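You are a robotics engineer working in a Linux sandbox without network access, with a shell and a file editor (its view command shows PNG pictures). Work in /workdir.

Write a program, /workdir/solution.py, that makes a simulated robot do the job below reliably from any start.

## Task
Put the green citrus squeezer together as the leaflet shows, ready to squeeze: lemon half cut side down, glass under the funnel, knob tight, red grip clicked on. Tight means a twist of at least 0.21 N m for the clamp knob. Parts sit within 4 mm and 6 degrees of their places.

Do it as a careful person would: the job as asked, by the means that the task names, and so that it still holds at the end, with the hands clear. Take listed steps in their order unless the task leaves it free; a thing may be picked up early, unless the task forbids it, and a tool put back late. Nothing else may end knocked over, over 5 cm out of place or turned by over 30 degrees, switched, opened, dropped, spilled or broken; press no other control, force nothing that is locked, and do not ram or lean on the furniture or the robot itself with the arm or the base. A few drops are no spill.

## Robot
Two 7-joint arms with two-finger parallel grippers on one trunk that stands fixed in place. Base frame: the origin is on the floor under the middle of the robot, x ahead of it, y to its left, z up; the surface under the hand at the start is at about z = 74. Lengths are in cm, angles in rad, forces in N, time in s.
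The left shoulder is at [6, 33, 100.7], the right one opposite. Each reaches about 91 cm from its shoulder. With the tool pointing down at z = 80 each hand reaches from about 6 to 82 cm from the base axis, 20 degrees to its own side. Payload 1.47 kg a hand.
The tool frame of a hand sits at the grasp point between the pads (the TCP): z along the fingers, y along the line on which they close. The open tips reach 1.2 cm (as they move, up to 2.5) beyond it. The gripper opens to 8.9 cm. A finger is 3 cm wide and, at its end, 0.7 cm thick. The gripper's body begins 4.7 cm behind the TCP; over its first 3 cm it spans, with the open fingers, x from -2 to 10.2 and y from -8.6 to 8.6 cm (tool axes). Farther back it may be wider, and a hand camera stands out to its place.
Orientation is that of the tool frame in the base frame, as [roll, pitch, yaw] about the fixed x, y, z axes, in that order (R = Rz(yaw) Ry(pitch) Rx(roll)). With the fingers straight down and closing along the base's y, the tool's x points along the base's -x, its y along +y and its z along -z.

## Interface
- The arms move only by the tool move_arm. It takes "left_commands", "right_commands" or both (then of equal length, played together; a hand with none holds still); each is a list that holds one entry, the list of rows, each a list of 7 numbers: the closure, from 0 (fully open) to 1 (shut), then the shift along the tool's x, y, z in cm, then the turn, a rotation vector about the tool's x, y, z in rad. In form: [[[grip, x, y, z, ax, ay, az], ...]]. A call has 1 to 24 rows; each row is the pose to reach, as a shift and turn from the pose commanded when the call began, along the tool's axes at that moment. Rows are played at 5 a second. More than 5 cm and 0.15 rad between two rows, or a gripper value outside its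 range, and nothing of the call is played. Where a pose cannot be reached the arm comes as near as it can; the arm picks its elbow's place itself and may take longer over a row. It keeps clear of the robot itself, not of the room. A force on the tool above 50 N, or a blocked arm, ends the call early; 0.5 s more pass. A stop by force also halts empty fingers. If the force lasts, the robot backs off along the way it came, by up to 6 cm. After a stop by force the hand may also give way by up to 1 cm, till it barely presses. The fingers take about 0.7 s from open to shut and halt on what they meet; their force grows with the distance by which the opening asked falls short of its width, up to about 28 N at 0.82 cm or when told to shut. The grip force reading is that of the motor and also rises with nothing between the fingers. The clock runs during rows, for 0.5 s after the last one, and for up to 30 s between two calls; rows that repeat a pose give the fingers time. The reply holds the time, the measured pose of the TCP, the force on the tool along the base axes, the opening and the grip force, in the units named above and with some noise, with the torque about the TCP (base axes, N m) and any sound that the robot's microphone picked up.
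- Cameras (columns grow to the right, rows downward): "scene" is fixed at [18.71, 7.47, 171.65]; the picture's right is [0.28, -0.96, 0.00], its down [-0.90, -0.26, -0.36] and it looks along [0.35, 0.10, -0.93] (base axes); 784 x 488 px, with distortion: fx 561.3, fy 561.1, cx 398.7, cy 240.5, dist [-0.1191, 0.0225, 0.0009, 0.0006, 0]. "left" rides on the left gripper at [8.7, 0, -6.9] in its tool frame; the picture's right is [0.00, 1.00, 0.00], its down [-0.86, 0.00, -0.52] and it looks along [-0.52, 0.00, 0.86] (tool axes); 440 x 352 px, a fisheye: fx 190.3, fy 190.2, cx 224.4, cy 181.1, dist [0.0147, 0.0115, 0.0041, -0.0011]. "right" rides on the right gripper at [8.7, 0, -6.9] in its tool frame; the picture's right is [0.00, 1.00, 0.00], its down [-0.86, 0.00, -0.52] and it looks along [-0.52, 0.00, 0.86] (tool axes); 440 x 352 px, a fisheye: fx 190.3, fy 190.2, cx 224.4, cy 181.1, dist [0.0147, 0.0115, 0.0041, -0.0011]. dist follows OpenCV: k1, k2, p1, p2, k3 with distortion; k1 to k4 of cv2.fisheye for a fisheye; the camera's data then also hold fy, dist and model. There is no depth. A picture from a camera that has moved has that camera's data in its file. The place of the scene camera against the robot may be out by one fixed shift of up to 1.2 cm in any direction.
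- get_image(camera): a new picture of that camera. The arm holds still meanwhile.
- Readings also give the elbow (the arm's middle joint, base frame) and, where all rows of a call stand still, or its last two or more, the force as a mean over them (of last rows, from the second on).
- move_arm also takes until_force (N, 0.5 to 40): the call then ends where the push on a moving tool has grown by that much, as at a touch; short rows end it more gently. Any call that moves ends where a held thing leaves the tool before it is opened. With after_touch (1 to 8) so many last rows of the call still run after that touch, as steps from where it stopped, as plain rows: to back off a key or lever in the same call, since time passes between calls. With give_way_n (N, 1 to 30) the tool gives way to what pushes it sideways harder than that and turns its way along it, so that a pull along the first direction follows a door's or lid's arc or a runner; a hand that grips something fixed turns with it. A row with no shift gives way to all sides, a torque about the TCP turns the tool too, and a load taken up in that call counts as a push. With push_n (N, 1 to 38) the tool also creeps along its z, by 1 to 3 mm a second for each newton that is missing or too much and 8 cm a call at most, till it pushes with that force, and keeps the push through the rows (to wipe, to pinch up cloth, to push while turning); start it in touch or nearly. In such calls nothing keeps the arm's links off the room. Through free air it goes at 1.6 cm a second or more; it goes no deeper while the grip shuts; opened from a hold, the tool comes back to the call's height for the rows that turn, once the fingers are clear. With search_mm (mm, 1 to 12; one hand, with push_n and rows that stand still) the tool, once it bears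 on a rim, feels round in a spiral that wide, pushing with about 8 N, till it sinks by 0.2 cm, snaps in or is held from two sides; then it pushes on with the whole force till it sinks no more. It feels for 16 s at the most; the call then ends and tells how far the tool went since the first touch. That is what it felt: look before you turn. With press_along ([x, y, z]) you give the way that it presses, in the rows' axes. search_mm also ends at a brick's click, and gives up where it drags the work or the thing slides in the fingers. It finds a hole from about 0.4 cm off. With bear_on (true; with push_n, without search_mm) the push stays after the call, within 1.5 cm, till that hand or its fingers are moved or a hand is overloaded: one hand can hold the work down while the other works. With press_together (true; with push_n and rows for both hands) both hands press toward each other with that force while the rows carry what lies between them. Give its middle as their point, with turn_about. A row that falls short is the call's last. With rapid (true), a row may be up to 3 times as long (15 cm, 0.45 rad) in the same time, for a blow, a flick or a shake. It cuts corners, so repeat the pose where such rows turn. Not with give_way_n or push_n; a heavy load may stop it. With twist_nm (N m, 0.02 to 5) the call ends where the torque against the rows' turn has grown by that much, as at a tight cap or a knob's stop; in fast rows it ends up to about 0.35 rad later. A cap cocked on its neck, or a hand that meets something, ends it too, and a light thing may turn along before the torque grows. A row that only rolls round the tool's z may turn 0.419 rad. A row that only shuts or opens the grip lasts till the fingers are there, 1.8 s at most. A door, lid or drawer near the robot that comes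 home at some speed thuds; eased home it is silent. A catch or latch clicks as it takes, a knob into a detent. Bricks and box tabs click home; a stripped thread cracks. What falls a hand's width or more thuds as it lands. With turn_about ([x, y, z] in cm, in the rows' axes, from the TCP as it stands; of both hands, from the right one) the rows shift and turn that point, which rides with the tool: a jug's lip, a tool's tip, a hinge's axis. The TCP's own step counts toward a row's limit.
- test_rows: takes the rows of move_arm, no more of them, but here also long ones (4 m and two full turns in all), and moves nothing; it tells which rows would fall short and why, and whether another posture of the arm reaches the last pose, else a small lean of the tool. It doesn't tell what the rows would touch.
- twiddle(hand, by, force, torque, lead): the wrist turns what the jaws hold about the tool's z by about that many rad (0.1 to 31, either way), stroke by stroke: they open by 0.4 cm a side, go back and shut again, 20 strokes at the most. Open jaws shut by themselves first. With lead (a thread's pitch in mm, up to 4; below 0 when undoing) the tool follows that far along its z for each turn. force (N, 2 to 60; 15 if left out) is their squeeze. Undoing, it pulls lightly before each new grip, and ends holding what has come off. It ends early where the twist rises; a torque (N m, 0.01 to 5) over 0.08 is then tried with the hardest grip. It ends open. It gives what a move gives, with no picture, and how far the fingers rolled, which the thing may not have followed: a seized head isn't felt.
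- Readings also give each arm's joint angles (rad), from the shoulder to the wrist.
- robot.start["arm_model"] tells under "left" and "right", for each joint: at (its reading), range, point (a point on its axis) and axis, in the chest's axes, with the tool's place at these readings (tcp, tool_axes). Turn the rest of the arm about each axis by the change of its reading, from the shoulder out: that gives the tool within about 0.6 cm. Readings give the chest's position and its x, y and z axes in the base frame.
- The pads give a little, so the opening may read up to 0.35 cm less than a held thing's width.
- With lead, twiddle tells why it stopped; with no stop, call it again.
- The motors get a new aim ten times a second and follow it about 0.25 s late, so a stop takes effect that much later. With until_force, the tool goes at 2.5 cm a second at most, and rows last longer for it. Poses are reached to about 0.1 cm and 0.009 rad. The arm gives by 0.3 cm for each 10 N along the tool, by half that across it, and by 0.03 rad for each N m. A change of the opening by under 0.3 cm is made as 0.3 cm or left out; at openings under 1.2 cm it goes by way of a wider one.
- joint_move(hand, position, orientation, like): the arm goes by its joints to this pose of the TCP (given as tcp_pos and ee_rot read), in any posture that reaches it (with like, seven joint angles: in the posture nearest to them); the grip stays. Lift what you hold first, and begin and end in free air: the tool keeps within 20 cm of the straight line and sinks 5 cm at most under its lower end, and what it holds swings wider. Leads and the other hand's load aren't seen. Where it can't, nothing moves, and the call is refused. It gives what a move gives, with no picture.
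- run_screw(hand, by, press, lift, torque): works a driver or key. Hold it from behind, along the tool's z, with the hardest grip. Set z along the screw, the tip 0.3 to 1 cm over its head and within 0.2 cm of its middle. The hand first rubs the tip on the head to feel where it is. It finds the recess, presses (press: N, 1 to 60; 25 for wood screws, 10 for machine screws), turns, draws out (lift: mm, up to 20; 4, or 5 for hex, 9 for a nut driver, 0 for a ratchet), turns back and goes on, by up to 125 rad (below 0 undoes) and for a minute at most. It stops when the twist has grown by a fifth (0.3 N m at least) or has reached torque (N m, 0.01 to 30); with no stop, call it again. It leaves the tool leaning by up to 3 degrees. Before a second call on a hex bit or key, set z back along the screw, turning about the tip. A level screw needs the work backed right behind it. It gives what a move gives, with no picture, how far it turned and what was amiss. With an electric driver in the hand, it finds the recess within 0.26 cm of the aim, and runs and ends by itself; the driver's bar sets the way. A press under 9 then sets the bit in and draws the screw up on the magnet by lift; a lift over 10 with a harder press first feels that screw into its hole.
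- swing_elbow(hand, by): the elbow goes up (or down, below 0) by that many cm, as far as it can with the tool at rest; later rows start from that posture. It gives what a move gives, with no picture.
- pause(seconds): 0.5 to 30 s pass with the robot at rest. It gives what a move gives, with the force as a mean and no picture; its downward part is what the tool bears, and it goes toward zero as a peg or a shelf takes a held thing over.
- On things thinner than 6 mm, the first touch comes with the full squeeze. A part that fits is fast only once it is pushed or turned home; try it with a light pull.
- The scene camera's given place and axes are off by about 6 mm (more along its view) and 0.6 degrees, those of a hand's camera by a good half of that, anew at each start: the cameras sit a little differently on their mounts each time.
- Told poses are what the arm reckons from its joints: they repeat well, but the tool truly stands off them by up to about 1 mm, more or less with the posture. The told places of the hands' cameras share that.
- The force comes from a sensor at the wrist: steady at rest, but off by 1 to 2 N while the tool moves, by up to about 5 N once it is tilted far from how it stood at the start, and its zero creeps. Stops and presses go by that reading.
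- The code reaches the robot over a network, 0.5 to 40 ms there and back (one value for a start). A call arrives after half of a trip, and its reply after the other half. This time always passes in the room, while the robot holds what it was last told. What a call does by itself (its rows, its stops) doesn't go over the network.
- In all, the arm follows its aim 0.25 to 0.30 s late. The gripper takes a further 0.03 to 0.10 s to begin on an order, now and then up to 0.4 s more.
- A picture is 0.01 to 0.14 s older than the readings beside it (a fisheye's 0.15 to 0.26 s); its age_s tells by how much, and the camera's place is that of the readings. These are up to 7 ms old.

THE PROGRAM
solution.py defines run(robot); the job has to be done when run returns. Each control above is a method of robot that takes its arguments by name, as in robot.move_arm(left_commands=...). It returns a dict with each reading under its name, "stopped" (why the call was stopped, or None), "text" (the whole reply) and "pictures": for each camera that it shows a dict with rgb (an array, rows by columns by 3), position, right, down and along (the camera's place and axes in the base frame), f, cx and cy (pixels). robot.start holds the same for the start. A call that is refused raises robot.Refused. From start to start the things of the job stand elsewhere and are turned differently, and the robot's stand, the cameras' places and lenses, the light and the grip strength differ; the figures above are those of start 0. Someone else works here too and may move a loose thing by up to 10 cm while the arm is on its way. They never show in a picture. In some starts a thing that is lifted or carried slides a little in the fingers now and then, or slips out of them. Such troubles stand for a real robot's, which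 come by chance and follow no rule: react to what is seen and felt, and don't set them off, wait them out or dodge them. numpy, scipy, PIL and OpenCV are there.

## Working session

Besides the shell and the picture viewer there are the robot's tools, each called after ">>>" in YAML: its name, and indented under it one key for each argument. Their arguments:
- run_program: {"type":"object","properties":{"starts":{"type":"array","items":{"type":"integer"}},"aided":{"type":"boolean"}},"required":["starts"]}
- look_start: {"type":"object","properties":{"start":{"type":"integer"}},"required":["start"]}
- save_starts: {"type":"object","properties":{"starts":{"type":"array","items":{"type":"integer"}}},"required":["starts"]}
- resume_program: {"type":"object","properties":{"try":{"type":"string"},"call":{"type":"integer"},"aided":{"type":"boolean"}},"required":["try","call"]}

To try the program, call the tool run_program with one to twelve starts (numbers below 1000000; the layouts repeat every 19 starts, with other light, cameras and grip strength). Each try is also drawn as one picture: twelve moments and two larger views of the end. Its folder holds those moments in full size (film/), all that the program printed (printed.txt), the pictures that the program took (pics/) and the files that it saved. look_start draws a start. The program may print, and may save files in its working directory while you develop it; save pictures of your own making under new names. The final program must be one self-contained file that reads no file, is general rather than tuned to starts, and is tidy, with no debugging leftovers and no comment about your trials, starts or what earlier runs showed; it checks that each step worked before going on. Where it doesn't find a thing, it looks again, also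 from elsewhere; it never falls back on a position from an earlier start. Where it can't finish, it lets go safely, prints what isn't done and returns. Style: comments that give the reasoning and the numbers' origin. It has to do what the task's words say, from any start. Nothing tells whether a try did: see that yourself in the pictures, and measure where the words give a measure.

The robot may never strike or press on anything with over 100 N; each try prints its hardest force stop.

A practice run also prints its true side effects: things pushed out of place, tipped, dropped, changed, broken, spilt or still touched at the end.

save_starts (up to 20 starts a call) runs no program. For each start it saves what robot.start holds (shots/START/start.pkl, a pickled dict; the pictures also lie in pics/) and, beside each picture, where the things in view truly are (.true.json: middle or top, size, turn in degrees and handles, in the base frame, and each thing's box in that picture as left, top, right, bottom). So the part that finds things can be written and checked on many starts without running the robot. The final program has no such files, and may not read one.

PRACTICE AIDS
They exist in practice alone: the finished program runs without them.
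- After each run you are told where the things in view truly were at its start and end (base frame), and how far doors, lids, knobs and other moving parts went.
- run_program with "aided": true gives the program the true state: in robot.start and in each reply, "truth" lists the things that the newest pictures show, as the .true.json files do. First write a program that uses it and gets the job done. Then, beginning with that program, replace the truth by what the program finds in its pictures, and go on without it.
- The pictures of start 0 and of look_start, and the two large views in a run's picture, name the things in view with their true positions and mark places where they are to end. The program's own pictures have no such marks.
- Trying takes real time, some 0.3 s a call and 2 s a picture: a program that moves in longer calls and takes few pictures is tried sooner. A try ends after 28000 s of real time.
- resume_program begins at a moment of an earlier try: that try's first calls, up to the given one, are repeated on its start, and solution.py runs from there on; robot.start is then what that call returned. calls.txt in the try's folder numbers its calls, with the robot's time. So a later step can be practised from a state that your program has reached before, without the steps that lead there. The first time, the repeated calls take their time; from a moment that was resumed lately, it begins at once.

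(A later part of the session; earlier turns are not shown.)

```bash
cd /workdir; sed -n 1130,1630p solution.py
```

```text
ROW_SHIFT, ROW_TURN = 3.0, 0.13  # a row in free air; the limits are 5 cm and 0.15 rad


class Arm:
    """Kinematics from the told arm model. Its least-change tracking matches the robot's own choice of elbow."""

    def __init__(self, start, hand):
        model, chest, axes = start["arm_model"][hand], np.array(start["chest position"]), np.array(start["chest axes"])
        self.home = np.array(model["at"])
        self.low, self.high = np.array(model["range"]).T
        self.points, self.axes = np.array(model["point"]) @ axes + chest, unit(np.array(model["axis"]) @ axes)
        self.tool = pose(np.array(model["tcp"]) @ axes + chest,
                         Rotation.from_matrix((np.array(model["tool_axes"]) @ axes).T).as_matrix())
        self.cross = np.array([np.cross(np.eye(3), a) for a in self.axes])
        self.cross2 = self.cross @ self.cross
        self.shoulder = self.points[0]

    def forward(self, Q):
        """Joint points, joint axes and tool poses for rows of joint angles."""
        d = (Q - self.home)[..., None, None]
        turns = np.eye(3) + np.sin(d) * self.cross + (1 - np.cos(d)) * self.cross2
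        R, t = np.tile(np.eye(3), (len(Q), 1, 1)), np.zeros((len(Q), 3))
        points, axes, T = np.empty((len(Q), 7, 3)), np.empty((len(Q), 7, 3)), np.zeros((len(Q), 4, 4))
        for j in range(7):
            points[:, j], axes[:, j] = R @ self.points[j] + t, R @ self.axes[j]
            R = R @ turns[:, j]
            t = points[:, j] - R @ self.points[j]
        T[:, :3, :3], T[:, :3, 3], T[:, 3, 3] = R @ self.tool[:3, :3], R @ self.tool[:3, 3] + t, 1
        return points, axes, T

    def track(self, Q, goals, rounds, free_roll=False):
        """Joint angles for the goal poses, reached from Q by the least change; and the error that is left."""
        low, high = self.low.copy(), self.high.copy()
        if free_roll:
            low[6], high[6] = -20, 20
        for k in range(rounds + 1):
            points, axes, T = self.forward(Q)
            turn = rotvec(goals[:, :3, :3] @ T[:, :3, :3].transpose(0, 2, 1))
            error = np.c_[goals[:, :3, 3] - T[:, :3, 3], TURN_COST * turn]
            if k == rounds:
                return Q, np.linalg.norm(error, axis=1)
            J = np.concatenate([np.cross(axes, T[:, None, :3, 3] - points), TURN_COST * axes], 2)
            willing = J * np.clip(np.minimum(Q - low, high - Q) / 0.3, 0.02, 1)[..., None]
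            step = (willing @ np.linalg.solve(J.transpose(0, 2, 1) @ willing + np.eye(6), error[..., None]))[..., 0]
            step *= np.minimum(1, 0.3 / (np.abs(step).max(1, keepdims=True) + 1e-9))
            Q = np.clip(Q + step, low + 0.02, high - 0.02)

    def solve(self, goals, rest):
        """The postures in which the arm arrives at the goals from its rest posture, wrist roll within its range."""
        Q, start = np.tile(rest, (len(goals), 1)), self.forward(rest[None])[2][0]
        lean = np.array([swing(start[:3, 2], g[:3, 2]) for g in goals])
        for f in np.linspace(0, 1, 9)[1:]:
            between = np.tile(np.eye(4), (len(goals), 1, 1))
            between[:, :3, :3] = Rotation.from_rotvec(f * lean).as_matrix() @ start[:3, :3]
            between[:, :3, 3] = start[:3, 3] + f * (goals[:, :3, 3] - start[:3, 3])
            Q, _ = self.track(Q, between, 2, True)
        _, axes, T = self.forward(Q)
        Q[:, 6] += (rotvec(goals[:, :3, :3] @ T[:, :3, :3].transpose(0, 2, 1)) * axes[:, 6]).sum(1)
        Q, error = self.track(Q, goals, 6, True)
        Q[:, 6] = wrap(Q[:, 6])
        return Q, error

    def room(self, Q):
        """How far the joints are from their ends; the elbow's end is the stretched arm, at 0.41 rad."""
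        return np.minimum(np.minimum(Q - self.low, self.high - Q).min(-1), Q[..., 3] - 0.41)

    def balls(self, Q, gap, load=None):
        """Middles and radii of balls that hold hand, load and forearm; and how many of them belong to the hand."""
        points, _, T = self.forward(Q)
        local = hand_balls(round(gap, 1))
        if load is not None:
            local = np.vstack([local, np.c_[apply(load.pose, load.shape.beads), np.full(len(load.shape.beads), 0.2)]])
        f = np.linspace(0, 1, 7)[:, None]
        middles = [T[:, None, :3, 3] + local[:, :3] @ T[:, :3, :3].transpose(0, 2, 1),
                   points[:, None, 4] * (1 - f) + points[:, None, 3] * f]
        return np.concatenate(middles, 1), np.r_[local[:, 3], 7.0, 6.5, 6.0, 6.0, 6.5, 7.0, 7.5], len(local)

    def whole(self, q, gap):
        """Rows of x, y, z and radius for the entire arm, down to its foot."""
        middles, radii, _ = self.balls(q[None], gap)
        elbow = self.forward(q[None])[0][0, 3]
        trunk = np.vstack([np.linspace(elbow, self.shoulder, 6)[1:], self.shoulder - EZ * np.array([[8], [16], [24]])])
        return np.vstack([np.c_[middles[0], radii], np.c_[trunk, np.full(len(trunk), 8.0)]])


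def bent_back(Q):
    """Whether the wrist is bent the wrong way, where its range is only half as wide."""
    return Q[..., 5] < 0


class Room:
    """What an arm must keep clear of: skin points, the table, the wall behind it, and the robot itself."""

    def __init__(self, points, wall, other_arm, shoulder):
        self.tree, self.wall, self.shoulder = cKDTree(points), wall, shoulder
        self.other = other_arm[other_arm[:, 3] > 2]

    def clearance(self, middles, radii, hand_count):
        gaps = np.empty(middles.shape[:2])
        for group in (radii < 1, (radii >= 1) & (radii < 3), radii >= 3):
            far = radii[group].max() + 3
            distance = self.tree.query(middles[:, group], distance_upper_bound=far)[0]
            gaps[:, group] = np.minimum(distance, far)
        gaps = np.minimum(gaps, self.wall - middles[..., 0]) - radii
        # The table's height is well known, so fingertips and load may come close to it.
        above = middles[..., 2] - TABLE - radii
        gaps = np.minimum(gaps, np.where(radii < 1, np.maximum(above, 12 * above), above))
        large = radii > 2
        robot = np.linalg.norm(middles[:, large, None] - self.other[:, :3], axis=3) - self.other[:, 3]
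        # The robot keeps some 3 cm from itself; the arm's own foot and shoulder are 9 cm thick.
        own = middles[:, :hand_count + 1] - self.shoulder
        own[..., 2] = np.maximum(own[..., 2] - 4, 0)
        own = np.linalg.norm(own, axis=2) - radii[:hand_count + 1] - 9
        return np.min([gaps.min(1), (robot.min(2) - radii[large]).min(1) - 3, own.min(1) - 1], 0).clip(max=3)


def straight(a, b, shift=ROW_SHIFT, turn=ROW_TURN):
    """Poses from a (left out) to b along a straight line."""
    d, w = b[:3, 3] - a[:3, 3], rotvec(b[:3, :3] @ a[:3, :3].T)
    n = int(max(1, np.ceil(np.linalg.norm(d) / shift - 1e-6), np.ceil(np.linalg.norm(w) / turn - 1e-6)))
    return [pose(a[:3, 3] + f * d, pose(turn=f * w)[:3, :3] @ a[:3, :3]) for f in np.arange(1, n + 1) / n]


def turnings(a, b):
    """Ways to turn from a to b, as (angle, function of 0..1): about the upright or the tool's axis, either way round."""
    Ra, Rb, ways = a[:3, :3], b[:3, :3], []
    lean = swing(Ra[:, 2], Rb[:, 2])
    roll = yaw_of((pose(turn=lean)[:3, :3] @ Ra).T @ Rb)
    tip = swing(EZ, Ra @ Rb.T @ EZ) * -1
    spin = yaw_of(Rb @ (pose(turn=tip)[:3, :3] @ Ra).T)
    for extra in (0, 2 * np.pi):
        r, s = roll - np.copysign(extra, roll), spin - np.copysign(extra, spin)
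        ways.append((np.linalg.norm(tip) + abs(s), lambda f, s=s: (yawed(f * s) @ pose(turn=f * tip))[:3, :3] @ Ra))
        if min(-Ra[2, 2], -Rb[2, 2]) < 0.99:
            ways.append((np.linalg.norm(lean) + abs(r) + 0.5,
                         lambda f, r=r: pose(turn=f * lean)[:3, :3] @ Ra @ yawed(f * r)[:3, :3]))
    return ways


def route(a, b, vias, turning):
    """Poses from a to b through the points vias; the tool turns between the first and the last of them."""
    angle, turned = turning
    line = np.array(vias, float)
    far = np.r_[0, np.cumsum(np.linalg.norm(np.diff(line, axis=0), axis=1) + 1e-6)]
    n = int(max(1, np.ceil(far[-1] / ROW_SHIFT), np.ceil(angle / ROW_TURN)))
    middle = [pose([np.interp(f * far[-1], far, line[:, k]) for k in range(3)], turned(f)) for f in np.arange(n + 1) / n]
    first = straight(a, middle[0]) if np.linalg.norm(line[0] - a[:3, 3]) > 0.01 else []
    last = straight(middle[-1], b) if np.linalg.norm(line[-1] - b[:3, 3]) > 0.01 else []
    return first + middle[1:] + last


def via_choices(a, b):
    """Batches of waypoints: the direct line, then over things, then round them nearer the robot, then anywhere."""
    p, q = a[:3, 3], b[:3, 3]

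    def at(point, z):
        return np.r_[point[:2], max(point[2], TABLE + z)]

    yield [[p, q], [p + 3 * EZ, q + 3 * EZ], [p - 6 * a[:3, 2], q - 6 * b[:3, 2]]]
    heights = (12, 19, 27, 33, 40)
    yield [v for z in heights for v in ([at(p, z), at(q, z)], [at(p, z), q], [p, at(q, z)])]
    yield [[at(p, min(z, 14)), (x, (p[1] + q[1]) / 2, TABLE + z), at(q, min(z, 14))]
           for x in (32, 42, 52) for z in (14, 26, 36)]
    rng = np.random.default_rng(1)
    for spread in (6, 10, 14, 18):
        yield [[p + rng.uniform(0, 6) * unit(EZ * rng.random() - a[:3, 2]),
                at(p + rng.normal(size=3) * spread - EX * spread / 2, 10),
                at(q + rng.normal(size=3) * spread - EX * spread / 2, 10),
                q + rng.uniform(0, 6) * unit(EZ * rng.random() - b[:3, 2])] for _ in range(14)]


def follow(arm, Q, paths, room, gap, load, free_roll=False):
    """Track several paths at once. Returns, per path and pose, joints, tracking error and clearance."""
    n = max(map(len, paths))
    goals = np.array([list(p) + [p[-1]] * (n - len(p)) for p in paths])
    joints, errors = np.empty((len(paths), n, 7)), np.empty((len(paths), n))
    for k in range(n):
        Q, errors[:, k] = arm.track(Q, goals[:, k], 3, free_roll)
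        joints[:, k] = Q
    clear = np.full(errors.shape, -9.0)
    for i in np.flatnonzero(errors.max(1) < 0.2):
        m = len(paths[i])
        clear[i, :m] = room.clearance(*arm.balls(joints[i, :m], gap, load))
        clear[i, m:] = clear[i, m - 1]
    return joints, errors, clear


def plan_route(arm, q, a, b, room, gap, load, tail=()):
    """The shortest of many ways from a to b that the arm can follow, and from whose end it can go on along tail."""
    ways = turnings(a, b)
    here = room.clearance(*arm.balls(q[None], gap, load))[0]
    for batch in via_choices(a, b):
        paths = [route(a, b, vias, way) for vias in batch for way in ways]
        joints, _, clear = follow(arm, np.tile(q, (len(paths), 1)), paths, room, gap, load)
        for i in np.argsort([len(p) for p in paths] + 50 * bent_back(joints[:, -1]), kind="stable"):
            places = np.array([T[:3, 3] for T in paths[i]])
            n, there = len(places), clear[i, len(places) - 1]
            # 1.2 cm to spare, except where the way has to begin or end closer than that.
            needed = np.min([np.full(n, 1.2), here - 0.1 + 0.1 * np.linalg.norm(places - a[:3, 3], axis=1),
                             max(there, 0.15) - 0.1 + 0.1 * np.linalg.norm(places - b[:3, 3], axis=1)], 0)
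            jump = np.abs(np.diff(np.vstack([q, joints[i, :n]]), axis=0)).max()
            slack = min(0.045, arm.room(q) - 0.01)
            if (clear[i, :n] < needed).any() or jump > 0.45 or arm.room(joints[i, :n]).min() < slack:
                continue
            if len(tail):
                after, error, free = follow(arm, joints[i, n - 1:n], [tail], room, gap, None)
                if error.max() > 0.1 or free.min() < -0.1 or arm.room(after).min() < 0.04:
                    continue
            return paths[i]
    return None



# ---------------------------------------------------------------- grasps

DETOUR = 50  # what it costs to put a part down and take it anew: more than any way without that


class Grasp:
    """A tool pose in the frame of a part that rests so, its width there, the spare opening, and the grasp's cost."""

    def __init__(self, rest, at, width, spare, cost):
        self.up, self.at, self.width, self.cost = rest[2, :3], inv(rest) @ at, width, cost
        self.opening = min(FULL_GAP, width + spare)


def pinches(width, low, tilts, spare=1.8, azimuths=(0,), cost=0.0, best=0, rest=np.eye(4), along=0.0):
    """Grasps across a part's axis, leaning by each of tilts (degrees), with the lowest finger corner at height low."""
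    found = []
    for azimuth, degrees in product(azimuths, tilts):
        tilt = np.radians(degrees)
        R = pointing(azimuth, tilt)
        # A leaning finger is set forward, so that its low corner comes near the part's axis.
        tip = np.r_[apply(rest, along * EZ)[:2], low + FINGER_HALF_WIDTH * abs(np.sin(tilt))]
        tcp = tip + heading(azimuth) * 0.8 * np.sin(tilt) - R[:, 2] * tip_reach(width)
        found.append(Grasp(rest, pose(tcp, R), width, spare, cost + abs(degrees - best) / 30))
    return found


def rescues(kind, width, along):
    """Grasps that stand a fallen part up again: the nearer they come from its top, the more they can turn it."""
    found = []
    for rest in FALLEN[kind]:
        low = max(0.3, apply(rest, along * EZ)[2] - 1.3)
        found += pinches(width, low, (-60, -50, -36, 0, 26, 38), 1.8, BOTH, rest=rest, along=along)
    for grasp in found:
        grasp.cost = DETOUR + 10 * angle_between(grasp.at[:3, 2], -EZ)
    return found


TILTS = (-60, -48, -36, -30, -24, -18, -12, 0, 8, 16, 24, 28, 32, 36, 40, 50)
EVEN_TILTS = (-54, -45, *range(-36, 37, 6))
BOTH = (0, np.pi)
ROD_HOLD = 7.6  # on the long end; a rod that lies the other way round has its collar there
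# Parts that go down the column are held so far from the side that the palm passes it:
# at 38 degrees with the camera on the low side, at 58 with the camera on the high side.
# The lemon is taken low and upright, where the pads meet its steepest part; high only to get it out of the strainer.
# The widths are those that the jaws read.
GRASPS = dict(
    dish=pinches(5.94, 0.52, TILTS, 2.2) + rescues("dish", 5.86, 0.6),
    glass=pinches(5.12, 3.7, TILTS, 2.2) + rescues("glass", 5.15, 3.7),
    sleeve=pinches(2.87, 1.9, (38, 42, 48, 24, 0, -24), best=38) + pinches(2.87, 1.9, (-58, -64), best=-58, cost=0.5)
    + rescues("sleeve", 2.87, 2.6),
    bracket=pinches(2.7, 0.15, (37, 40, 24, 12, 0, -12, -24, -36, -48), azimuths=BOTH, best=37)
    + pinches(2.7, 0.15, (-58,), azimuths=BOTH, best=-58, cost=0.5),
    funnel=pinches(7.02, 3.6, TILTS, 1.8) + rescues("funnel", 7.02, 4.1),
    strainer=pinches(6.23, 0.75, TILTS, 2.0) + rescues("strainer", 6.23, 0.8),
    lemon=pinches(4.76, 0.08, (0,), 2.3) + pinches(4.66, 0.08, (-8, -4, 4, 8), 2.4, cost=1)
    + pinches(4.55, 0.08, [t for t in TILTS if abs(t) > 8], 2.5, cost=2)
    + pinches(3.85, 1.55, (0, 12, 24), 2.0, cost=6) + rescues("lemon", 4.8, 0.2),
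    head=pinches(2.7, 3.0, EVEN_TILTS, 1.4, BOTH),
    knob=pinches(3.1, 0.45, (0, 12, 24, 36), 2.0) + pinches(3.1, 0.45, (-12, -24, -36, -48), 2.0, cost=2)
    + rescues("knob", 3.1, 1.0),
    rod=pinches(1.0, 0.12, EVEN_TILTS, 2.2, BOTH, rest=LYING["rod"], along=ROD_HOLD),
    grip=pinches(2.37, 0.3, EVEN_TILTS, 2.0, BOTH, rest=LYING["grip"], along=3.4))


def rod_skew(angle):
    """The turn of the lying rod about the upright through the place where it is held."""
    lying = LYING["rod"]
    return inv(lying) @ turned_about(lying, apply(lying, (0, 0, ROD_HOLD)), EZ * angle)


ROUND = [yawed(k * np.pi / 12) for k in range(24)]


def pick_turns(kind, at):
    """The turns that leave a part as it was where it lies, each with the wider opening that it needs."""
    if kind == "rod":  # too far off to be taken square, it is taken askew and swings into line as the jaws shut
        return [(rod_skew(a), 4 * abs(a)) for a in (0, -0.4, 0.4, -0.75, 0.75)]
    if on_end(at):
        turns = ROUND if kind in ROUND_KINDS else ROUND[::3] if kind == "knob" else ROUND[:1]
    else:
        turns = ROUND[:1] + [end_for_end("sleeve")] * (kind == "sleeve")
    return [(turn, 0) for turn in turns]


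# Flat parts fall onto their bottoms from a lean: the radius there, and angles short of those at which they balance.
LEANS = dict(lemon=(2.44, [52]), dish=(2.7, [66, 72]), strainer=(3.07, [66, 72]))


def puttings(kind):
    """How a part can be put down, the best way first: its pose as it is let go of, and as it then lies.

    Where the fingers stand out beyond the part, it falls the last cm.
    """
    (usual, *fallen), (radius, leans) = rests(kind), LEANS.get(kind, (0, []))
    leaning = [turned_about(usual, sign * radius * EX, sign * np.radians(lean) * EY) for lean in leans for sign in (1, -1)]
    ways = [(at, usual) for at in [usual] + leaning] + [(at, at) for at in fallen]
    return [(shifted(put, height * EZ), lies) for put, lies in ways for height in (0.3, 1.2)]


def run_lengths(cycle):
    """For each entry of a closed ring of flags, how many set ones stand in an unbroken row with it."""
    labels = ndimage.label(np.tile(cycle, 3))[0]
    return np.bincount(labels)[labels][len(cycle):-len(cycle)] * cycle


SEAT_TURNS = dict(bracket=ROUND[:1], head=ROUND[:1])

# How far above its seat a part is when it begins to mate, and when the fingers can take it no farther:
# they don't fit into the strainer beside the lemon, and the knob stops on the first thread.
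LEAD_IN = dict(dish=0.45, glass=1.3, funnel=3.4, strainer=0.8, lemon=1.5, knob=STUD_TOP - SHOULDER,
               rod=ROD_DEPTH, grip=GRIP_DEPTH)
STOP_SHORT = dict(lemon=1.47, strainer=0.1, knob=0.7, grip=0.2)
HOVER = 6.5  # from this far back the open fingers clear the part that they are to take
RETREAT = 5.0  # and from this far back one that they have let go of


class Step:
    def __init__(self, part, host, place):
        self.part, self.host, self.place = part, host, place
        self.lead = LEAD_IN.get(part.kind, STUD_TOP - place[2, 3])
        self.short = STOP_SHORT.get(part.kind, 0.0)
        self.turns = SEAT_TURNS.get(part.kind, ROUND)

    @property
    def seat(self):
        return self.host.pose @ self.place

    def tool_at(self, height, turn, hold):
        """The tool's pose with the part this far above its seat; hold is the tool's pose in the part's frame."""
        return self.seat @ turn @ pose((0, 0, height)) @ hold

    def stops(self, turn, hold):
        """Tool poses with the part in, let go of, half-way in and over its seat."""
        inserted = self.tool_at(self.short, turn, hold)
        return [inserted, backed(inserted, RETREAT)] + [self.tool_at(f * (self.lead + 1.5), turn, hold) for f in (0.5, 1)]


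def backed(T, by):
    return T @ pose((0, 0, -by))


def in_and_out(over, way):
    """The path on which a tool takes a part from over its place along that way, and then retreats."""
    there = shifted(over, way)
    return straight(over, there) + straight(there, backed(there, RETREAT))


def ease(arm, rest, stops, room, gap):
    """Cost of having the tool at each row's poses in turn: 0 with room to spare, inf where it can't be done."""
    stops = np.array(stops)
    cost = np.full(len(stops), np.inf)
    alive = np.flatnonzero(np.linalg.norm(apply_each(stops[:, 0], (0, 0, -15)) - arm.shoulder, axis=1) < 84)
    if not len(alive):
        return cost
    Q, error = arm.solve(stops[alive, 0], rest)
    total = np.zeros(len(alive))
    for k in range(stops.shape[1]):
        if k:
            Q, error = arm.track(Q, stops[alive, k], 5)
        slack = arm.room(Q)
        keep = (error < 0.08) & (slack > 0.05)
        alive, Q, total, slack = alive[keep], Q[keep], total[keep], slack[keep]
        if not len(alive):
            return cost
        clear = room.clearance(*arm.balls(Q, gap))
        here = 3 * ((1 - np.minimum(slack / 0.6, 1)) ** 2 + (slack < 0.09) + (1 - np.minimum(clear / 1.2, 1)) ** 2)
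        total = np.maximum(total, here + 0.04 * ((Q - rest)[:, :6] ** 2).sum(1))
        alive, Q, total = alive[clear > 0.05], Q[clear > 0.05], total[clear > 0.05]
        if not len(alive):
            return cost
    cost[alive] = total
    return cost


def apply_each(poses, point):
    return poses[:, :3, :3] @ np.array(point, float) + poses[:, :3, 3]


def pick_stops(tool):
    return [tool, backed(tool, HOVER), shifted(tool, 4 * EZ)]


# ---------------------------------------------------------------- the robot

class Stuck(Exception):
    """A step can't be done as things are."""


class NoWay(Stuck):
    """No path was found; nothing has been touched."""


class Body:
    """The robot's controls in terms of poses in the base frame, and its newest readings."""

    def __init__(self, robot):
        self.robot, self.reply = robot, robot.start
        self.arms = {hand: Arm(robot.start, hand) for hand in HANDS}
        self.cameras = {hand: Camera(hand) for hand in HANDS}
        self.closure = dict.fromkeys(HANDS, 0.0)
        self.sounds = []

    def do(self, control, **arguments):
        try:
            self.reply = getattr(self.robot, control)(**arguments)
        except self.robot.Refused as refusal:
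            raise NoWay(f"{control} was refused: {refusal}") from None
        if self.reply.get("heard"):
            self.sounds.append(str(self.reply["heard"]))
        return self.reply

    def reading(self, hand, name):
        return np.array(self.reply[f"{hand}_{name}"], float)

    def tool(self, hand):
        return pose(self.reading(hand, "tcp_pos"), Rotation.from_euler("xyz", self.reading(hand, "ee_rot")).as_matrix())

    def gap(self, hand):
        return max(0.0, float(self.reading(hand, "finger_gap")))

    def joints(self, hand):
        return self.reading(hand, "joint angles")

    def whole_arm(self, hand):
        return self.arms[hand].whole(self.joints(hand), self.gap(hand))

    def play(self, hand, poses, opening=None, **options):
        """Take the tool through the poses; returns why it was stopped, or None."""
        if opening is not None:
            self.closure[hand] = float(np.clip(1 - opening / FULL_GAP, 0, 1))
        poses = list(poses)
        while poses:
            here = self.tool(hand)
            poses = straight(here, poses[0], 4.5, 0.14) + poses[1:]
            steps = np.array([np.r_[T[:3, 3], rotvec(T[:3, :3])] for T in (inv(here) @ T for T in poses[:24])])
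            # Far from a call's first pose the rotation vectors spread: begin anew before they pass the limit.
            wide = np.flatnonzero(np.linalg.norm(np.diff(steps[:, 3:], axis=0), axis=1) > 0.148)
            count = wide[0] + 1 if len(wide) else len(steps)
            rows = [[self.closure[hand], *map(float, step)] for step in steps[:count]]
            if self.do("move_arm", **{f"{hand}_commands": [rows]}, **options)["stopped"]:
                return self.reply["stopped"]
            poses = poses[count:]
        return None

    def line(self, hand, goal, step=ROW_SHIFT, rest=0, **options):
        """Go straight to the goal in rows of that step, and stand there for some rows more."""
        return self.play(hand, straight(self.tool(hand), goal, step) + [goal] * rest, **options)

    def feel(self, hand, way, enough=0.15, force=4.0):
        """Go slowly along the way until something is met; returns the distance that is left.

        A stop takes effect a row late: rows of 2.5 mm keep what that adds under 20 N, and they are half as long over
        the last stretch, where a touch is expected and is enough. Before that a stop counts only when it repeats,
        as the force reading wanders while the tool moves.
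        """
        end, left = self.tool(hand)[:3, 3] + way, np.linalg.norm(way)
        for attempt in range(10):
            here, near, goal = (shifted(self.tool(hand), far * unit(way)) for far in (0, max(left - enough, 0), left))
            stopped = self.play(hand, straight(here, near, 0.25) + straight(near, goal, 0.125), until_force=force)
            before, left = left, (end - self.tool(hand)[:3, 3]) @ unit(way)
            if not stopped or left < enough or (attempt and before - left < 0.15):
                break
        return left

    def settle(self, hand, goal):
        """Go to the goal, and once more for what the arm fell short."""
        return self.line(hand, goal, 1.2) or self.line(hand, goal)

    def jaws(self, hand, opening):
        return self.play(hand, [self.tool(hand)], opening)

    def stand_still(self, hand):
        """Two rows at rest: the forces are then given as a mean, and a picture shows the tool where it is."""
        return self.play(hand, [self.tool(hand)] * 2)

    def snap(self, name):
        data = self.robot.get_image(camera=name)["pictures"][name]
        return Picture(data, self.cameras[name], {h: self.tool(h) for h in HANDS}, {h: self.gap(h) for h in HANDS},
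                       {h: self.whole_arm(h) for h in HANDS})


# ---------------------------------------------------------------- getting about

def view_pose(target, distance, azimuth, tilt):
    """The tool pose whose camera sees the target 9 degrees above the picture's middle, clear of the fingers."""
    R = pointing(azimuth, tilt)
    along = R @ CAMERA_MOUNT[:3, :3] @ unit([0, -0.16, 1])
    return pose(target - along * distance - R @ CAMERA_MOUNT[:3, 3], R)
```

```bash
cd /workdir; sed -n 1630,2010p solution.py
```

```text
    return pose(target - along * distance - R @ CAMERA_MOUNT[:3, 3], R)


REST = np.array([0, -0.26, 0, 2.04, 0, 1.35, 0])  # elbow up, fingers down: the arms' posture at the start
CLEAR_HEIGHT = TABLE + 30  # a TCP this high passes over stand and leaflet


class Mover(Body):
    """Moves the hands round what is known to stand on the table."""

    def __init__(self, robot):
        super().__init__(robot)
        self.things = []
        self.wall = 92.0  # the nearest that the room's wall is taken to be until the leaflet has been found
        self.parks = {h: [pose((36, 50 * side(h), TABLE + 34), pointing(a * side(h), 0)) for a in (-1, 2, -2, 3)]
                      for h in HANDS}
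        self.rest = {h: self.arms[h].solve(self.parks[h][0][None], REST)[0][0] for h in HANDS}

    def load(self, hand):
        return next((t for t in self.things if t.carrier == hand), None)

    def room(self, hand, without=None, parked=False):
        """The obstacles for one arm, with the other one where it is or where it parks."""
        points = [apply(t.pose, t.shape.skin) for t in self.things if t is not without and t.carrier is None]
        arm = self.arms[other(hand)].whole(self.rest[other(hand)], 8) if parked else self.whole_arm(other(hand))
        return Room(np.vstack([np.zeros((1, 3))] + points), self.wall, arm, self.arms[hand].shoulder)

    def route_to(self, hand, goal, tail, room, gap):
        return plan_route(self.arms[hand], self.joints(hand), self.tool(hand), goal, room, gap, self.load(hand), tail)

    def drive(self, hand, path, room, opening=None, rest=0):
        """Play a planned path, at half speed where the hand is near a thing or low enough to meet an unseen one."""
        arm, gap, load = self.arms[hand], self.gap(hand), self.load(hand)
        joints, _, clear = follow(arm, self.joints(hand)[None], [path], room, gap, load)
        middles, radii, _ = arm.balls(joints[0], gap, load)
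        slow = (clear[0] < 2.5) | ((middles[..., 2] - radii).min(1) < TABLE + 10)
        rows = [T for a, b, gently in zip([self.tool(hand)] + path, path, slow)
                for T in straight(a, b, 1.6 if gently else 4, 0.08 if gently else 0.14)]
        return self.play(hand, rows + rows[-1:] * rest, opening)

    def travel(self, hand, goals, tail=lambda goal: (), opening=None, rest=2):
        """Go to the first of the goals to which a way is found, if need be by way of the parking place."""
        gap = max(self.gap(hand), opening or 0)
        for detour in (True,) if bent_back(self.joints(hand)) and not self.load(hand) else (False, True):
            if detour:
                self.park(hand, afresh=True)
            room = self.room(hand)
            for goal in goals:
                path = self.route_to(hand, goal, tail(goal), room, gap)
                if path is not None:
                    if self.drive(hand, path, room, opening, rest):
                        self.give_way(hand)
                        raise Stuck(f"the {hand} hand met something on its way")
                    return goal
        raise NoWay(f"no way for the {hand} hand")

    def give_way(self, hand):
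        """After an unforeseen touch: 3 cm along the push, and upward."""
        force = self.reading(hand, "contact_force")
        self.line(hand, shifted(self.tool(hand), 2 * unit(force) * (np.linalg.norm(force) > 4) + EZ), 0.8)

    def parked(self, hand):
        return np.linalg.norm(self.tool(hand)[:3, 3] - self.parks[hand][0][:3, 3]) < 1.5

    def park(self, hand, afresh=False):
        """Take a hand out of the other's way; afresh also undoes what the elbow has drifted."""
        for _ in range(6):
            bent = bent_back(self.joints(hand))
            if self.parked(hand) and not bent:
                break
            room = self.room(hand)
            paths = (self.route_to(hand, goal, (), room, self.gap(hand)) for goal in self.parks[hand])
            path = (bent and self.unbending(hand, room)) or next(filter(None, paths), None)
            if path is None:
                self.feel(hand, 3 * EZ - 3 * self.tool(hand)[:3, 2])  # out of the corner that it is in
            elif self.drive(hand, path, room):
                self.give_way(hand)
        if not self.parked(hand):
            raise Stuck(f"the {hand} hand can't leave the table")
        if np.abs(self.joints(hand) - self.rest[hand])[:6].max() > (0.3 if afresh else 0.7):
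            goal = self.parks[hand][0]
            try:
                self.do("joint_move", hand=hand, position=goal[:3, 3].tolist(), like=self.rest[hand].tolist(),
                        orientation=Rotation.from_matrix(goal[:3, :3]).as_euler("xyz").tolist())
            except NoWay:
                pass  # the posture that the arm has will do

    def unbending(self, hand, room):
        """A path to the parking place for a wrist that is bent back: right through its straight posture, then round.

        Where that would meet something, some of the upper joints go to their rest first.
        """
        arm, here, rest = self.arms[hand], self.joints(hand), self.rest[hand]
        for first in ([1, 3], [], [1], [0, 1, 2, 3]):
            via = np.where(np.isin(range(7), first), rest, here)
            stops = [here, via, np.r_[via[:5], 0.8, via[6]], rest]
            way = [np.linspace(a, b, 2 + int(np.linalg.norm(b - a) / 0.08))[1:] for a, b in zip(stops, stops[1:])]
            path = list(arm.forward(np.vstack(way))[2])
            joints, _, clear = follow(arm, here[None], [path], room, self.gap(hand), self.load(hand))
            if clear.min() > np.clip(clear[0, 0] - 0.1, 1, 2) and not bent_back(joints[0, -1]):
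                return path
        return None

    def radial(self, hand, point):
        x, y = np.asarray(point)[:2] - self.arms[hand].shoulder[:2]
        return np.arctan2(y, x)

    def views(self, hand, target, distance, azimuth, tilt, margin=2.0):
        """Poses for a look at the target that the arm can take, the nearest to the wished one first."""
        arm, room = self.arms[hand], self.room(hand, parked=True)
        options = np.array(list(product((0, 4, 9), np.arange(-6, 7) * 0.25, (0, -0.2, 0.2, -0.4, 0.4))))
        poses = np.array([view_pose(target, distance + d, azimuth + a, tilt + t) for d, a, t in options])
        Q, error = arm.solve(poses, self.rest[hand])
        cost = np.abs(options) @ (0.15, 1.5, 2) + 2 * (1 - np.minimum(arm.room(Q) / 0.5, 1)) ** 2
        good = np.flatnonzero((error < 0.1) & (arm.room(Q) > 0.15))
        if len(good):
            good = good[room.clearance(*arm.balls(Q[good], FULL_GAP, self.load(hand))) > margin]
        return list(poses[good[np.argsort(cost[good])][:4]])

    def look(self, hand, target, distance, azimuth, tilt, margin=2.0):
        """A picture of the target from about there, in a list; none where the arm can't get there."""
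        goals = self.views(hand, target, distance, azimuth, tilt, margin)
        if not goals:
            return []
        self.park(other(hand))
        try:
            self.travel(hand, goals)
        except Stuck:
            return []
        return [self.snap(hand)]


# ---------------------------------------------------------------- keeping track

class Moved(Stuck):
    """Things aren't where they were thought to be."""

    def __init__(self, things):
        super().__init__(" and ".join(f"the {t.kind}" for t in things) + " not where expected")
        self.things = things


class Nudged(Stuck):
    """The stand is a few mm from where it was measured."""


class Watcher(Mover):
    """Finds the things of the job and keeps track of them."""

    def __init__(self, robot):
        super().__init__(robot)
        self.stand = self.others = self.top = None
        self.fitted = []
        self.jolted = False  # the stand may have been nudged since it was measured
        self.vain_searches = 0  # after each, the views are taken from elsewhere

    def snap(self, name):
        picture = super().snap(name)
        picture.loads = [Thing(t.kind, t.pose, t.carrier) for t in self.things if t.carrier]
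        return picture

    def overviews(self, turn=0.0):
        """Four views from above all that stands on the table; between them they show the arms' whole reach."""
        for hand, (x, y, azimuth) in product(HANDS, ((52, 32, -0.7), (56, 6, -1.0))):
            target = np.array([x, y * side(hand), TABLE])
            for picture in self.look(hand, target, 41, self.radial(hand, target) + (azimuth + turn) * side(hand), 0):
                yield TopView(picture)

    def hand_for(self, point):
        """The hand on that side, unless it is full."""
        hand = HANDS[int(point[1] < 5)]
        return other(hand) if self.load(hand) else hand

    def closer_views(self, points, distance=23, turn=0.0):
        """Two views of each group of these points."""
        points = np.array(points)
        while len(points):
            near = np.linalg.norm(points[:, None, :2] - points[:, :2], axis=2) < 15
            group = near[near.sum(1).argmax()]
            target = np.r_[(points[group].min(0) + points[group].max(0))[:2] / 2, TABLE + 1]
            points, hand = points[~group], self.hand_for(target)
            for azimuth in (0.5 + turn, 1.8 + turn):
                for picture in self.look(hand, target, distance, self.radial(hand, target) + azimuth * side(hand), 0):
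                    yield TopView(picture)

    def survey(self):
        """Find stand and leaflet from above, learn on the stand how the cameras sit, then find the parts."""
        for hand in HANDS:
            self.line(hand, shifted(self.tool(hand), max(0, CLEAR_HEIGHT + 4 - self.tool(hand)[2, 3]) * EZ))
        for turn in (0.0, 0.0, 1.6, -1.2):
            try:
                overviews, closer = self.find_landmarks(turn), self.learn_mounts()
                views = [TopView(view.picture) for view in overviews] + closer  # laid out anew with the true mounts
                break
            except Stuck as trouble:
                self.rise()
        else:
            raise Stuck("the stand wasn't found")
        for leaflet in (t for t in self.things if t.kind == "leaflet"):
            measure(on_table(leaflet, 0.7, 0.02), [v.picture for v in views], [self.stand])
        self.things += self.find([kind for kind, _, _ in STEPS], views)
        self.see_clutter(views)
        self.top = table_top(views)

    def rise(self):
        """Take the hands up over everything, feeling their way, as what stands near them isn't known."""
        for hand in HANDS:
            if self.tool(hand)[2, 3] < CLEAR_HEIGHT - 1:
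                self.feel(hand, (CLEAR_HEIGHT - self.tool(hand)[2, 3]) * unit(EZ - 0.3 * self.tool(hand)[:3, 2]), force=6)

    def find_landmarks(self, turn):
        unseen = Shape(1, 3).block(rectangle(30, 100, -50, 70), 0, 25, weight=0)
        self.things = [Thing("other", pose((0, 0, TABLE)), shape=unseen)]
        for hand in HANDS:
            self.park(hand, afresh=True)
        views = list(self.overviews(turn))
        self.stand, leaflet = views and find_stand(views), views and find_leaflet(views)
        if not self.stand or not leaflet:
            raise Stuck("stand and leaflet aren't both in sight")
        for view in views:
            self.expect_stand(view.picture)
        self.things, self.others = [self.stand, leaflet], None
        self.wall = leaflet.pose[0, 3] + 17  # its strut needs that much table behind it
        self.see_clutter(views)
        return views

    def expect_stand(self, picture):
        """Before the mounts are known a picture may show the stand 1.5 cm off; beyond that it has been moved."""
        stand = Thing("stand", self.stand.pose)
        if measure(on_table(stand, 0.8, 0.04), [picture], []) < 0.3 and support(stand, [picture], [])[1] > 60:
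            raise Moved([self.stand])

    @property
    def known(self):
        return [t for t in self.things if t is not self.others]

    def see_clutter(self, views):
        self.things, self.others = self.known, clutter(views, self.known)
        self.things.append(self.others)

    def learn_mounts(self):
        """Each camera looks at the stand from four sides."""
        pictures, target = [], apply(self.stand.pose, (2.5, 0, 9))
        for hand, (azimuth, tilt) in product(HANDS[::-1], ((-1.5, 0), (-0.5, 0.5), (0.5, 0.1), (1.5, 0.5))):
            for picture in self.look(hand, target, 25, self.radial(hand, target) + azimuth * side(hand), tilt, 2.5):
                self.expect_stand(picture)
                pictures.append(picture)
        for camera in self.cameras.values():
            camera.fix = np.eye(4)
        calibrate([on_table(self.stand, 1, 0.05)] + [open_fingers(hand) for hand in HANDS], pictures, [self.stand],
                  list(self.cameras.values()), 0.6)
        agreeing = [p.camera.name for p in pictures if support(self.stand, [p], [])[0] > 0.42]
        if len(agreeing) < len(pictures) or min(map(agreeing.count, HANDS)) < 2:
            raise Stuck("the views of the stand don't agree")
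        return [TopView(picture) for picture in pictures]

    def find(self, kinds, views, dropped=False):
        """Find parts in the views; go closer where they show a find dimly, or a spot that may be a missing part."""
        def dim(place):
            return max(view.worth(place, view.seen) for view in views) < 4.5

        sure, left, visited = [], list(kinds), [np.zeros(3)]
        for _ in range(4):
            scores = find_parts(left, views, self.known + sure, dropped)
            found, places = sure + list(scores), [part.middle for part in scores]
            if len(found) < len(kinds):
                places += [spot.middle for spot in spots(views, self.known + found) if spot.radius < 12]
            places = [p for p in places if dim(p) and np.linalg.norm(p - visited, axis=1).min() > 6]
            if not places:
                break
            for part in (part for part, score in scores.items() if score > 0.4 and not dim(part.middle)):
                sure.append(part)
                left.remove(part.kind)
            views += self.closer_views(places)
            visited += places
        for part in found:
            if part.kind == "grip" or (part.kind == "knob" and dropped):
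                face(part, [v.picture for v in views], self.known + found)
        return found

    def search(self, lost):
        """Find things anew: round where they were, then all over the table, then once more from other sides.

        What isn't found is kept as clutter only; returns whether all were found.
        """
        if self.stand in lost:
            self.search_stand(nearby=False)
        lost, flat = [t for t in lost if t is not self.stand], [t for t in lost if t.kind in FLOORS]
        self.things = [t for t in self.things if t not in lost]
        places, views, turn = [t.middle for t in lost], [], wrap(0.6 * self.vain_searches, 2.2)
        for more in (self.closer_views(places, 30, turn), self.overviews(turn), self.closer_views(places, 25, turn - 1.6),
                     self.overviews(turn + 1.6)):
            views += more if lost else ()
            for found in self.find([t.kind for t in lost], views, dropped=True) if lost and views else ():
                thing = min((t for t in lost if t.kind == found.kind), key=lambda t: np.linalg.norm(t.middle - found.middle))
                thing.pose = found.pose
                lost.remove(thing)
                self.things.append(thing)
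                skin = self.others.shape.skin
                self.others.shape.skin = skin[np.linalg.norm((skin - thing.middle)[:, :2], axis=1) > thing.shape.ball[1] + 1]
        if lost and views:
            self.vain_searches += 1
            self.see_clutter(views)
        for part in (t for t in flat if t not in lost):
            face(part, self.inspect(part), self.things)
        return not lost

    def search_stand(self, nearby=True):
        """Measure the stand anew: from three sides where it stood, or else from high above."""
        if nearby:
            seen = self.built()
            pictures, doubt = self.inspect(self.stand, 25, (-1.2, 0, 1.2)), on_table(seen, 0.4, 0.04)
            score = measure(doubt, pictures, self.loose)
            if score > 0.5:
                return self.move_stand(seen.pose)
        self.rise()
        reach = Shape(1, 2).lathe([(11, 0), (11, 24)], weight=0)  # all that the column may now stand in
        self.things.append(Thing("other", self.stand.pose, shape=reach))
        try:
            for turn in (0.0, -1.6, 1.2):
                stand = find_stand(list(self.closer_views([self.stand.middle], 41, turn)), self.built().shape)
                if stand:
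                    self.move_stand(stand.pose)
                    self.jolted = True
                    return
        finally:
            self.things.pop()
        raise Stuck("the stand is nowhere to be seen")

    def built(self):
        """The stand with what the fitted parts hide of it."""
        parts = [(t.shape, inv(self.stand.pose) @ t.pose) for t in self.fitted]
        return Thing("stand", self.stand.pose, shape=self.stand.shape.covered_by(parts))

    @property
    def loose(self):
        return [t for t in self.known if t is not self.stand and t not in self.fitted]

    def move_stand(self, to):
        change, self.jolted = to @ inv(self.stand.pose), False
        for thing in [self.stand] + self.fitted:
            thing.pose = change @ thing.pose

    def check_stand(self, picture):
        """One picture measures the stand to about 2 mm: enough to tell that it has been moved or nudged."""
        seen = Thing("stand", self.stand.pose)
        doubt = Unknown(seen, (0.3, 0.3, 0.02, 0, 0, 0.03), pose(seen.pose[:3, 3]))
        others = [t for t in self.things if t is not self.stand]
        score, (before, outline) = measure(doubt, [picture], others), support(self.stand, [picture], others)
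        if outline > 60 and score < 0.35:
            raise Moved([self.stand])
        if outline > 60 and before < 0.6 * score and np.linalg.norm(doubt.x * (1, 1, 0, 0, 0, 6)) > 0.25:
            self.jolted = True
            raise Nudged("the stand has been nudged")

    def check_loose(self, picture, but):
        """Anything loose near the hand that the picture should show, and doesn't, may now stand in its way."""
        gone = []
        for thing in self.loose + [self.stand]:
            if np.linalg.norm((thing.middle - but.middle)[:2]) < 22 and thing is not but and thing.kind != "leaflet":
                score, outline = support(thing, [picture], self.things, 1.5)
                gone += [thing] * bool(outline > 40 and score < 0.2)
        if gone:
            raise Moved(gone)

    def inspect(self, thing, distance=20, azimuths=(-0.8, 0.8)):
        """Pictures of a thing from several sides, taken by the hand that is free and nearer."""
        target = thing.middle
        hands = sorted(HANDS, key=lambda h: (bool(self.load(h)), np.linalg.norm(self.tool(h)[:3, 3] - target)))
        pictures = []
        for hand, azimuth in product(hands, azimuths):
            if len(pictures) < len(azimuths):
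                pictures += self.look(hand, target, distance, self.radial(hand, target) + azimuth * side(hand), 0.5)
        return pictures


# ---------------------------------------------------------------- the job

PITCH = 0.125  # of the stud's thread
ENOUGH, TIGHT = 0.27, 0.33  # N m: the task's 0.21 plus the thread's own friction, and that plus the sensor's noise
KNOB_OPENING = 4.3  # half a cm clear of its corners
```

```bash
cd /workdir; export OMP_NUM_THREADS=1 OPENBLAS_NUM_THREADS=1; cat dev/m1.py; python3 dev/m1.py 056 057 059 2>&1 | cut -c1-220; cat dev/stub.py; cat dev/drv.py | head -60
```

```text
"""offsets (mm) of the loose parts from the stand's cup axis: right after fitting, and at the end"""
import sys,glob,pickle,numpy as np
K={'drip dish':'dish','juice glass':'glass','juice funnel':'funnel','round strainer':'strainer','small lemon half':'lemon'}
for d in sorted(sum((glob.glob(f'/workdir/runs/{p}_*') for p in sys.argv[1:]),[])):
    hist={k:[] for k in K.values()}
    with open(d+'/pics.pkl','rb') as f:
        while True:
            try: e=pickle.load(f)
            except EOFError: break
            T={t['name']:t for t in e['truth'] or []}
            if 'squeezer stand' not in T: continue
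            s=T['squeezer stand']; a=np.radians(s['yaw']-90); c=np.array(s['centre'][:2])+1.55*np.array([np.cos(a),np.sin(a)])
            R=np.array([[np.cos(a),np.sin(a)],[-np.sin(a),np.cos(a)]])
            for n,k in K.items():
                if n in T:
                    o=R@(np.array(T[n]['centre'][:2])-c)
                    if np.linalg.norm(o)<1 and T[n]['centre'][2]<dict(dish=76.3,glass=78.7,funnel=84.6,strainer=86.9,lemon=88)[k]: hist[k].append(o*10)
    print(d[-12:],*['%s %s>%s'%(k[:3],np.mean(h[:3],0).round(1),np.mean(h[-12:],0).round(1)) for k,h in hist.items() if k in('dish','glass','lemon') and h])
056_start106 dis [-0.4  0.2]>[-1.4  0.5] gla [-1.2  1.3]>[-2.4  0.6] lem [ 0.4 -1.9]>[-0.6 -1.6]
056_start107 dis [-1.2 -0.3]>[-1.2 -0.3] gla [-0.  -1.1]>[-0.  -1.1] lem [0.6 1.1]>[-0.4  0.9]
056_start108 dis [0.6 1.2]>[0.6 1.2] gla [1.6 1.1]>[0.6 1.2] lem [2.6 1.1]>[1.6 2.1]
056_start109 dis [-1.4 -0.3]>[-1.4 -0.3] gla [-0.5  0.8]>[-0.5  0.8] lem [ 0.6 -0. ]>[ 0.6 -0. ]
056_start110 dis [-0.6 -0.1]>[-0.6 -0.1] gla [-0.  -1.4]>[-1. -1.] lem [1.6 0.2]>[-0.6 -0.1]
056_start111 dis [0.8 0.7]>[0.6 0.9] gla [-0.4 -0.1]>[-0.5 -0. ] lem [-1.2  1. ]>[-2.4  1.1]
057_start112 dis [-0.5 -0.7]>[-0.5 -0. ] gla [-0.5 -0.7]>[-1.5 -1. ] lem [-1.5 -0.8]>[-2.5 -0. ]
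057_start113 dis [-0.5 -1. ]>[-0.5  0. ] gla [ 0.5 -2. ]>[ 0.5 -1. ] lem [ 0.5 -2. ]>[-0.5 -2. ]
057_start114 dis [0.5 0.2]>[0.5 0.2] gla [-0.5 -0.8]>[-0.5 -0.8] lem [-0.5  0.2]>[-1.5 -0.7]
057_start115 dis [-1.5  0.7]>[-0.5  0.8] gla [-1.5  0.7]>[-1.5  0.7] lem [-1.4 -0.3]>[-1.4 -0.3]
057_start116 dis [-1.2 -0.5]>[-1.2 -0.5] gla [-1.2 -0.5]>[-1.  -1.5] lem [-0.2 -0.3]>[-1.2 -0.5]
057_start117 dis [-0.9  0. ]>[-0.7 -0.9] gla [-1.9 -0.3]>[-1.6 -1.2] lem [0.7 1.5]>[-0.9  0. ]
059_start118 dis [ 0.5 -0. ]>[ 0.5 -0. ] gla [0.5 1. ]>[0.5 1. ] lem [-0.5 -2. ]>[-1.5 -2. ]
059_start119 dis [0.5 0.6]>[0.5 0.4] gla [-2.6  2.5]>[-2.4  2.5] lem [-0.5  0.5]>[-1.5  0.5]
059_start120 dis [-1.5  0. ]>[-1.5  0. ] gla [-0.5 -1. ]>[-1.5 -1. ] lem [-0.5 -1. ]>[-1.5 -1. ]
059_start121 dis [-0.4 -0.7]>[ 0.6 -0.3] gla [ 0.6 -0.6]>[ 1.7 -1.2] lem [ 0.7 -1.6]>[ 1.7 -1.2]
059_start122 dis [-0.5 -0.2]>[-0.5  0.3] gla [-0.5 -0.2]>[-1.5  0.2] lem [-0.4 -2.2]>[-1.3 -1.8]
059_start123 dis [-0.2  0.2]>[-0.2  0.2] gla [ 1.  -0.6]>[ 1.  -0.6] lem [ 2.  -0.4]>[ 1.  -0.6]
import os
os.environ['OMP_NUM_THREADS']=os.environ['OPENBLAS_NUM_THREADS']='1'
import sys; sys.path.insert(0,'/workdir/dev')
from drv import *
def run(robot): go(robot)
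from rec import *
import traceback,os
Picture.taken=0
def fmt(x):
    if isinstance(x,np.ndarray) and x.shape==(4,4): return '['+' '.join('%.2f'%v for v in x[:3,3])+' | '+' '.join('%.1f'%v for v in np.degrees(rotvec(x[:3,:3])))+']'
    if isinstance(x,np.ndarray) and x.ndim: return '['+' '.join('%.2f'%v for v in x.ravel())+']'
    if isinstance(x,(float,np.floating,np.ndarray)): return '%.2f'%x
    return str(x)
class Dev(Job):
    tag=''
    def note(s,*w):
        with open('notes.txt','a') as f: print(f'{s.robot.n:4d} p{Picture.taken:<3d} {s.reply["clock"]:6.0f}',*map(fmt,w),file=f)
        if w[0] in('TROUBLE','SLID'): print(s.robot.n,s.tag,*[fmt(x)[:60] for x in w[1:]])
    def do(s,c,**a):
        r=super().do(c,**a)
        ex={k:v for k,v in r.items() if not k.startswith(('left_','right_','chest')) and k not in('text','pictures','truth','clock','arm_model') and v and 'joints allow' not in k}
        if ex: s.note('     >>',c,str(ex)[:260])
        return r
    def snap(s,n):
        p=super().snap(n); p.number=Picture.taken=Picture.taken+1; e=entry(s,p,s.tag); e['fix']={h:s.cameras[h].fix for h in HANDS}; e['n']=p.number; e['call']=s.robot.n
        with open('pics.pkl','ab') as f: pickle.dump(e,f)
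        return p
    def true(s,th):
        at=th.pose if th.carrier is None else s.tool(th.carrier)@th.pose
        m=apply(at,th.shape.ball[0]); c=[t for t in s.robot.truth or [] if NAMES.get(t['name'])==th.kind]
        if c:
            t=min(c,key=lambda t:np.linalg.norm(np.array(t['centre'])-m)); return f"true-mine {fmt(np.array(t['centre'])-m)} yaw {t['yaw']} tilt {t['tilt']}"
        return ''
    def check_hold(s,part,p):
        try: super().check_hold(part,p)
        finally: s.note('      ',s.true(part))
    def check_part(s,part,p):
        try: super().check_part(part,p)
        finally: s.note('      ',s.true(part))
    def check_seated(s,part,p):
        try: return super().check_seated(part,p)
        finally: s.note('      ',s.true(part),'| stand',s.true(s.stand))
    def reach_for(s,part,ways):
        w=super().reach_for(part,ways); h,g=w.hand,w.grasp; T=s.tool(h); s.note('reach',part.kind,h,GRASPS[part.kind].index(g),len(ways),T[:3,3],'tilt',np.degrees(np.arccos(-T[2,2])),'cost',w.cost); return w
    def save(s,k):
        r=s.robot; s.robot=None; rep=s.reply; s.reply={a:b for a,b in rep.items() if a!='pictures'}; s.n=r.n; s.taken=Picture.taken
        sh=[(t,t.shape) for t in s.things if t.kind in SHAPES]
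        for t,_ in sh: t.shape=None
        pickle.dump(s,open(f'state_{k}.pkl','wb')); s.robot=r; s.reply=rep
        for t,x in sh: t.shape=x
        s.note('== state',k,'call',r.n,'cpu',round(time.process_time()))
def resume(robot,state):
    j=pickle.load(open(state,'rb')); j.robot=Counter(robot,j.n); j.reply=robot.start; Picture.taken=j.taken; j.grasp=None; j.__dict__.setdefault('reseated',[]); j.__dict__.setdefault('unconfirmed',[]); j.__dict__.setdefault('tight',False); j.__dict__.setdefault('vain_searches',0)
    for t in j.things: t.shape=t.shape or SHAPES[t.kind]
    return j
def go(robot,state=None,upto=12):
    j=resume(robot,state) if state else Dev(Counter(robot))
    pickle.dump({k:v for k,v in robot.start.items() if k!='pictures'},open('start.pkl','wb'))
    try:
        if not state:
            j.tag='survey'; j.survey(); j.note('found',*[t.kind for t in j.things]); j.save(0)
        for k in range(len(j.fitted),upto):
            j.tag=f'{k}{STEPS[k][0]}'; j.advance(); j.save(k+1)
        j.withdraw()
        print('DONE' if not j.undone() else j.undone()[:2],j.reply['clock'],'cpu',round(time.process_time()))
```

```bash
cd /workdir; python3 - <<'E'
import glob,re
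for d in sorted(glob.glob('runs/05[2-9]_*'))+sorted(glob.glob('runs/060_*')):
    try: L=open(d+'/notes.txt').read().split('\n')
    except: continue
    on=False
    for i,l in enumerate(L):
        if ' reach ' in l: on=' reach lemon' in l
        if on and ' seated ' in l and 'true-mine' in L[i+1]:
            print(d[5:], l.split('seated')[1], L[i+1].split('true-mine')[1][:20], L[i+1].split('true-mine')[-1][:20])
E
```

```text
053_start104  3 0.73 [-0.12 0.14 0.11] 0.00  [-0.14 0.15 0.24] y  [-0.01 -0.07 -0.25]
054_start104  3 0.74 [-0.17 -0.00 0.13] 0.00  [-0.23 0.04 0.24] y  [-0.01 -0.07 -0.25]
056_start106  3 0.63 [0.07 0.14 0.05] 0.00  [-0.05 0.20 0.15] y  [0.05 0.01 -0.33] y
056_start107  3 0.74 [0.06 -0.12 0.09] 0.00  [-0.03 -0.07 0.23]   [0.08 0.02 -0.26] y
056_start108  3 0.62 [0.10 0.00 0.05] 0.00  [0.20 0.07 0.25] ya  [-0.09 -0.06 -0.24]
056_start109  3 0.70 [0.02 -0.01 0.19] 0.00  [-0.10 0.03 0.22] y  [-0.00 0.04 -0.26] 
056_start110  3 0.71 [-0.06 0.03 0.09] 0.00  [-0.02 0.03 0.26] y  [0.05 -0.14 -0.23] 
056_start111  2 0.67 [0.16 -0.06 0.10] 0.00  [0.06 -0.05 0.24] y  [-0.04 0.02 -0.24] 
057_start112  3 0.65 [0.18 -0.01 0.16] 0.00  [0.09 0.02 0.18] ya  [-0.03 -0.06 -0.30]
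057_start113  3 0.65 [0.01 0.10 0.10] 0.00  [-0.06 0.07 0.21] y  [0.02 -0.12 -0.27] 
057_start114  3 0.66 [0.05 -0.00 0.16] 0.00  [0.08 0.01 0.29] ya  [0.06 0.04 -0.20] y
057_start115  3 0.73 [0.03 -0.07 0.06] 0.00  [0.07 -0.02 0.14] y  [-0.04 -0.02 -0.35]
057_start116  3 0.69 [0.05 -0.05 0.06] 0.00  [0.07 -0.00 0.15] y  [0.04 -0.01 -0.33] 
057_start117  3 0.70 [-0.10 -0.00 0.02] 0.00  [-0.13 0.01 0.17] y  [0.01 0.12 -0.32] y
059_start118  3 0.56 [0.03 -0.06 0.18] 0.00  [0.12 0.05 0.27] ya  [0.10 -0.15 -0.21] 
059_start119  3 0.73 [0.00 0.07 0.05] 0.00  [0.04 0.02 0.03] ya  [-0.01 0.00 -0.45] 
059_start120  3 0.70 [0.01 -0.01 0.11] 0.00  [-0.04 0.14 0.18] y  [-0.05 0.05 -0.30] 
059_start121  3 0.69 [0.07 -0.18 0.10] 0.00  [0.07 -0.19 0.19] y  [-0.02 -0.03 -0.30]
059_start122  3 0.74 [0.03 0.13 0.05] 0.00  [0.05 0.17 0.19] ya  [0.03 -0.04 -0.29] 
059_start123  2 0.66 [0.16 0.10 0.04] 0.00  [0.08 0.16 0.20] ya  [0.01 -0.05 -0.28] 
060_start119  3 0.70 [0.15 -0.23 0.10] 0.00  [0.18 -0.34 0.13] y  [-0.06 0.04 -0.35] 
```

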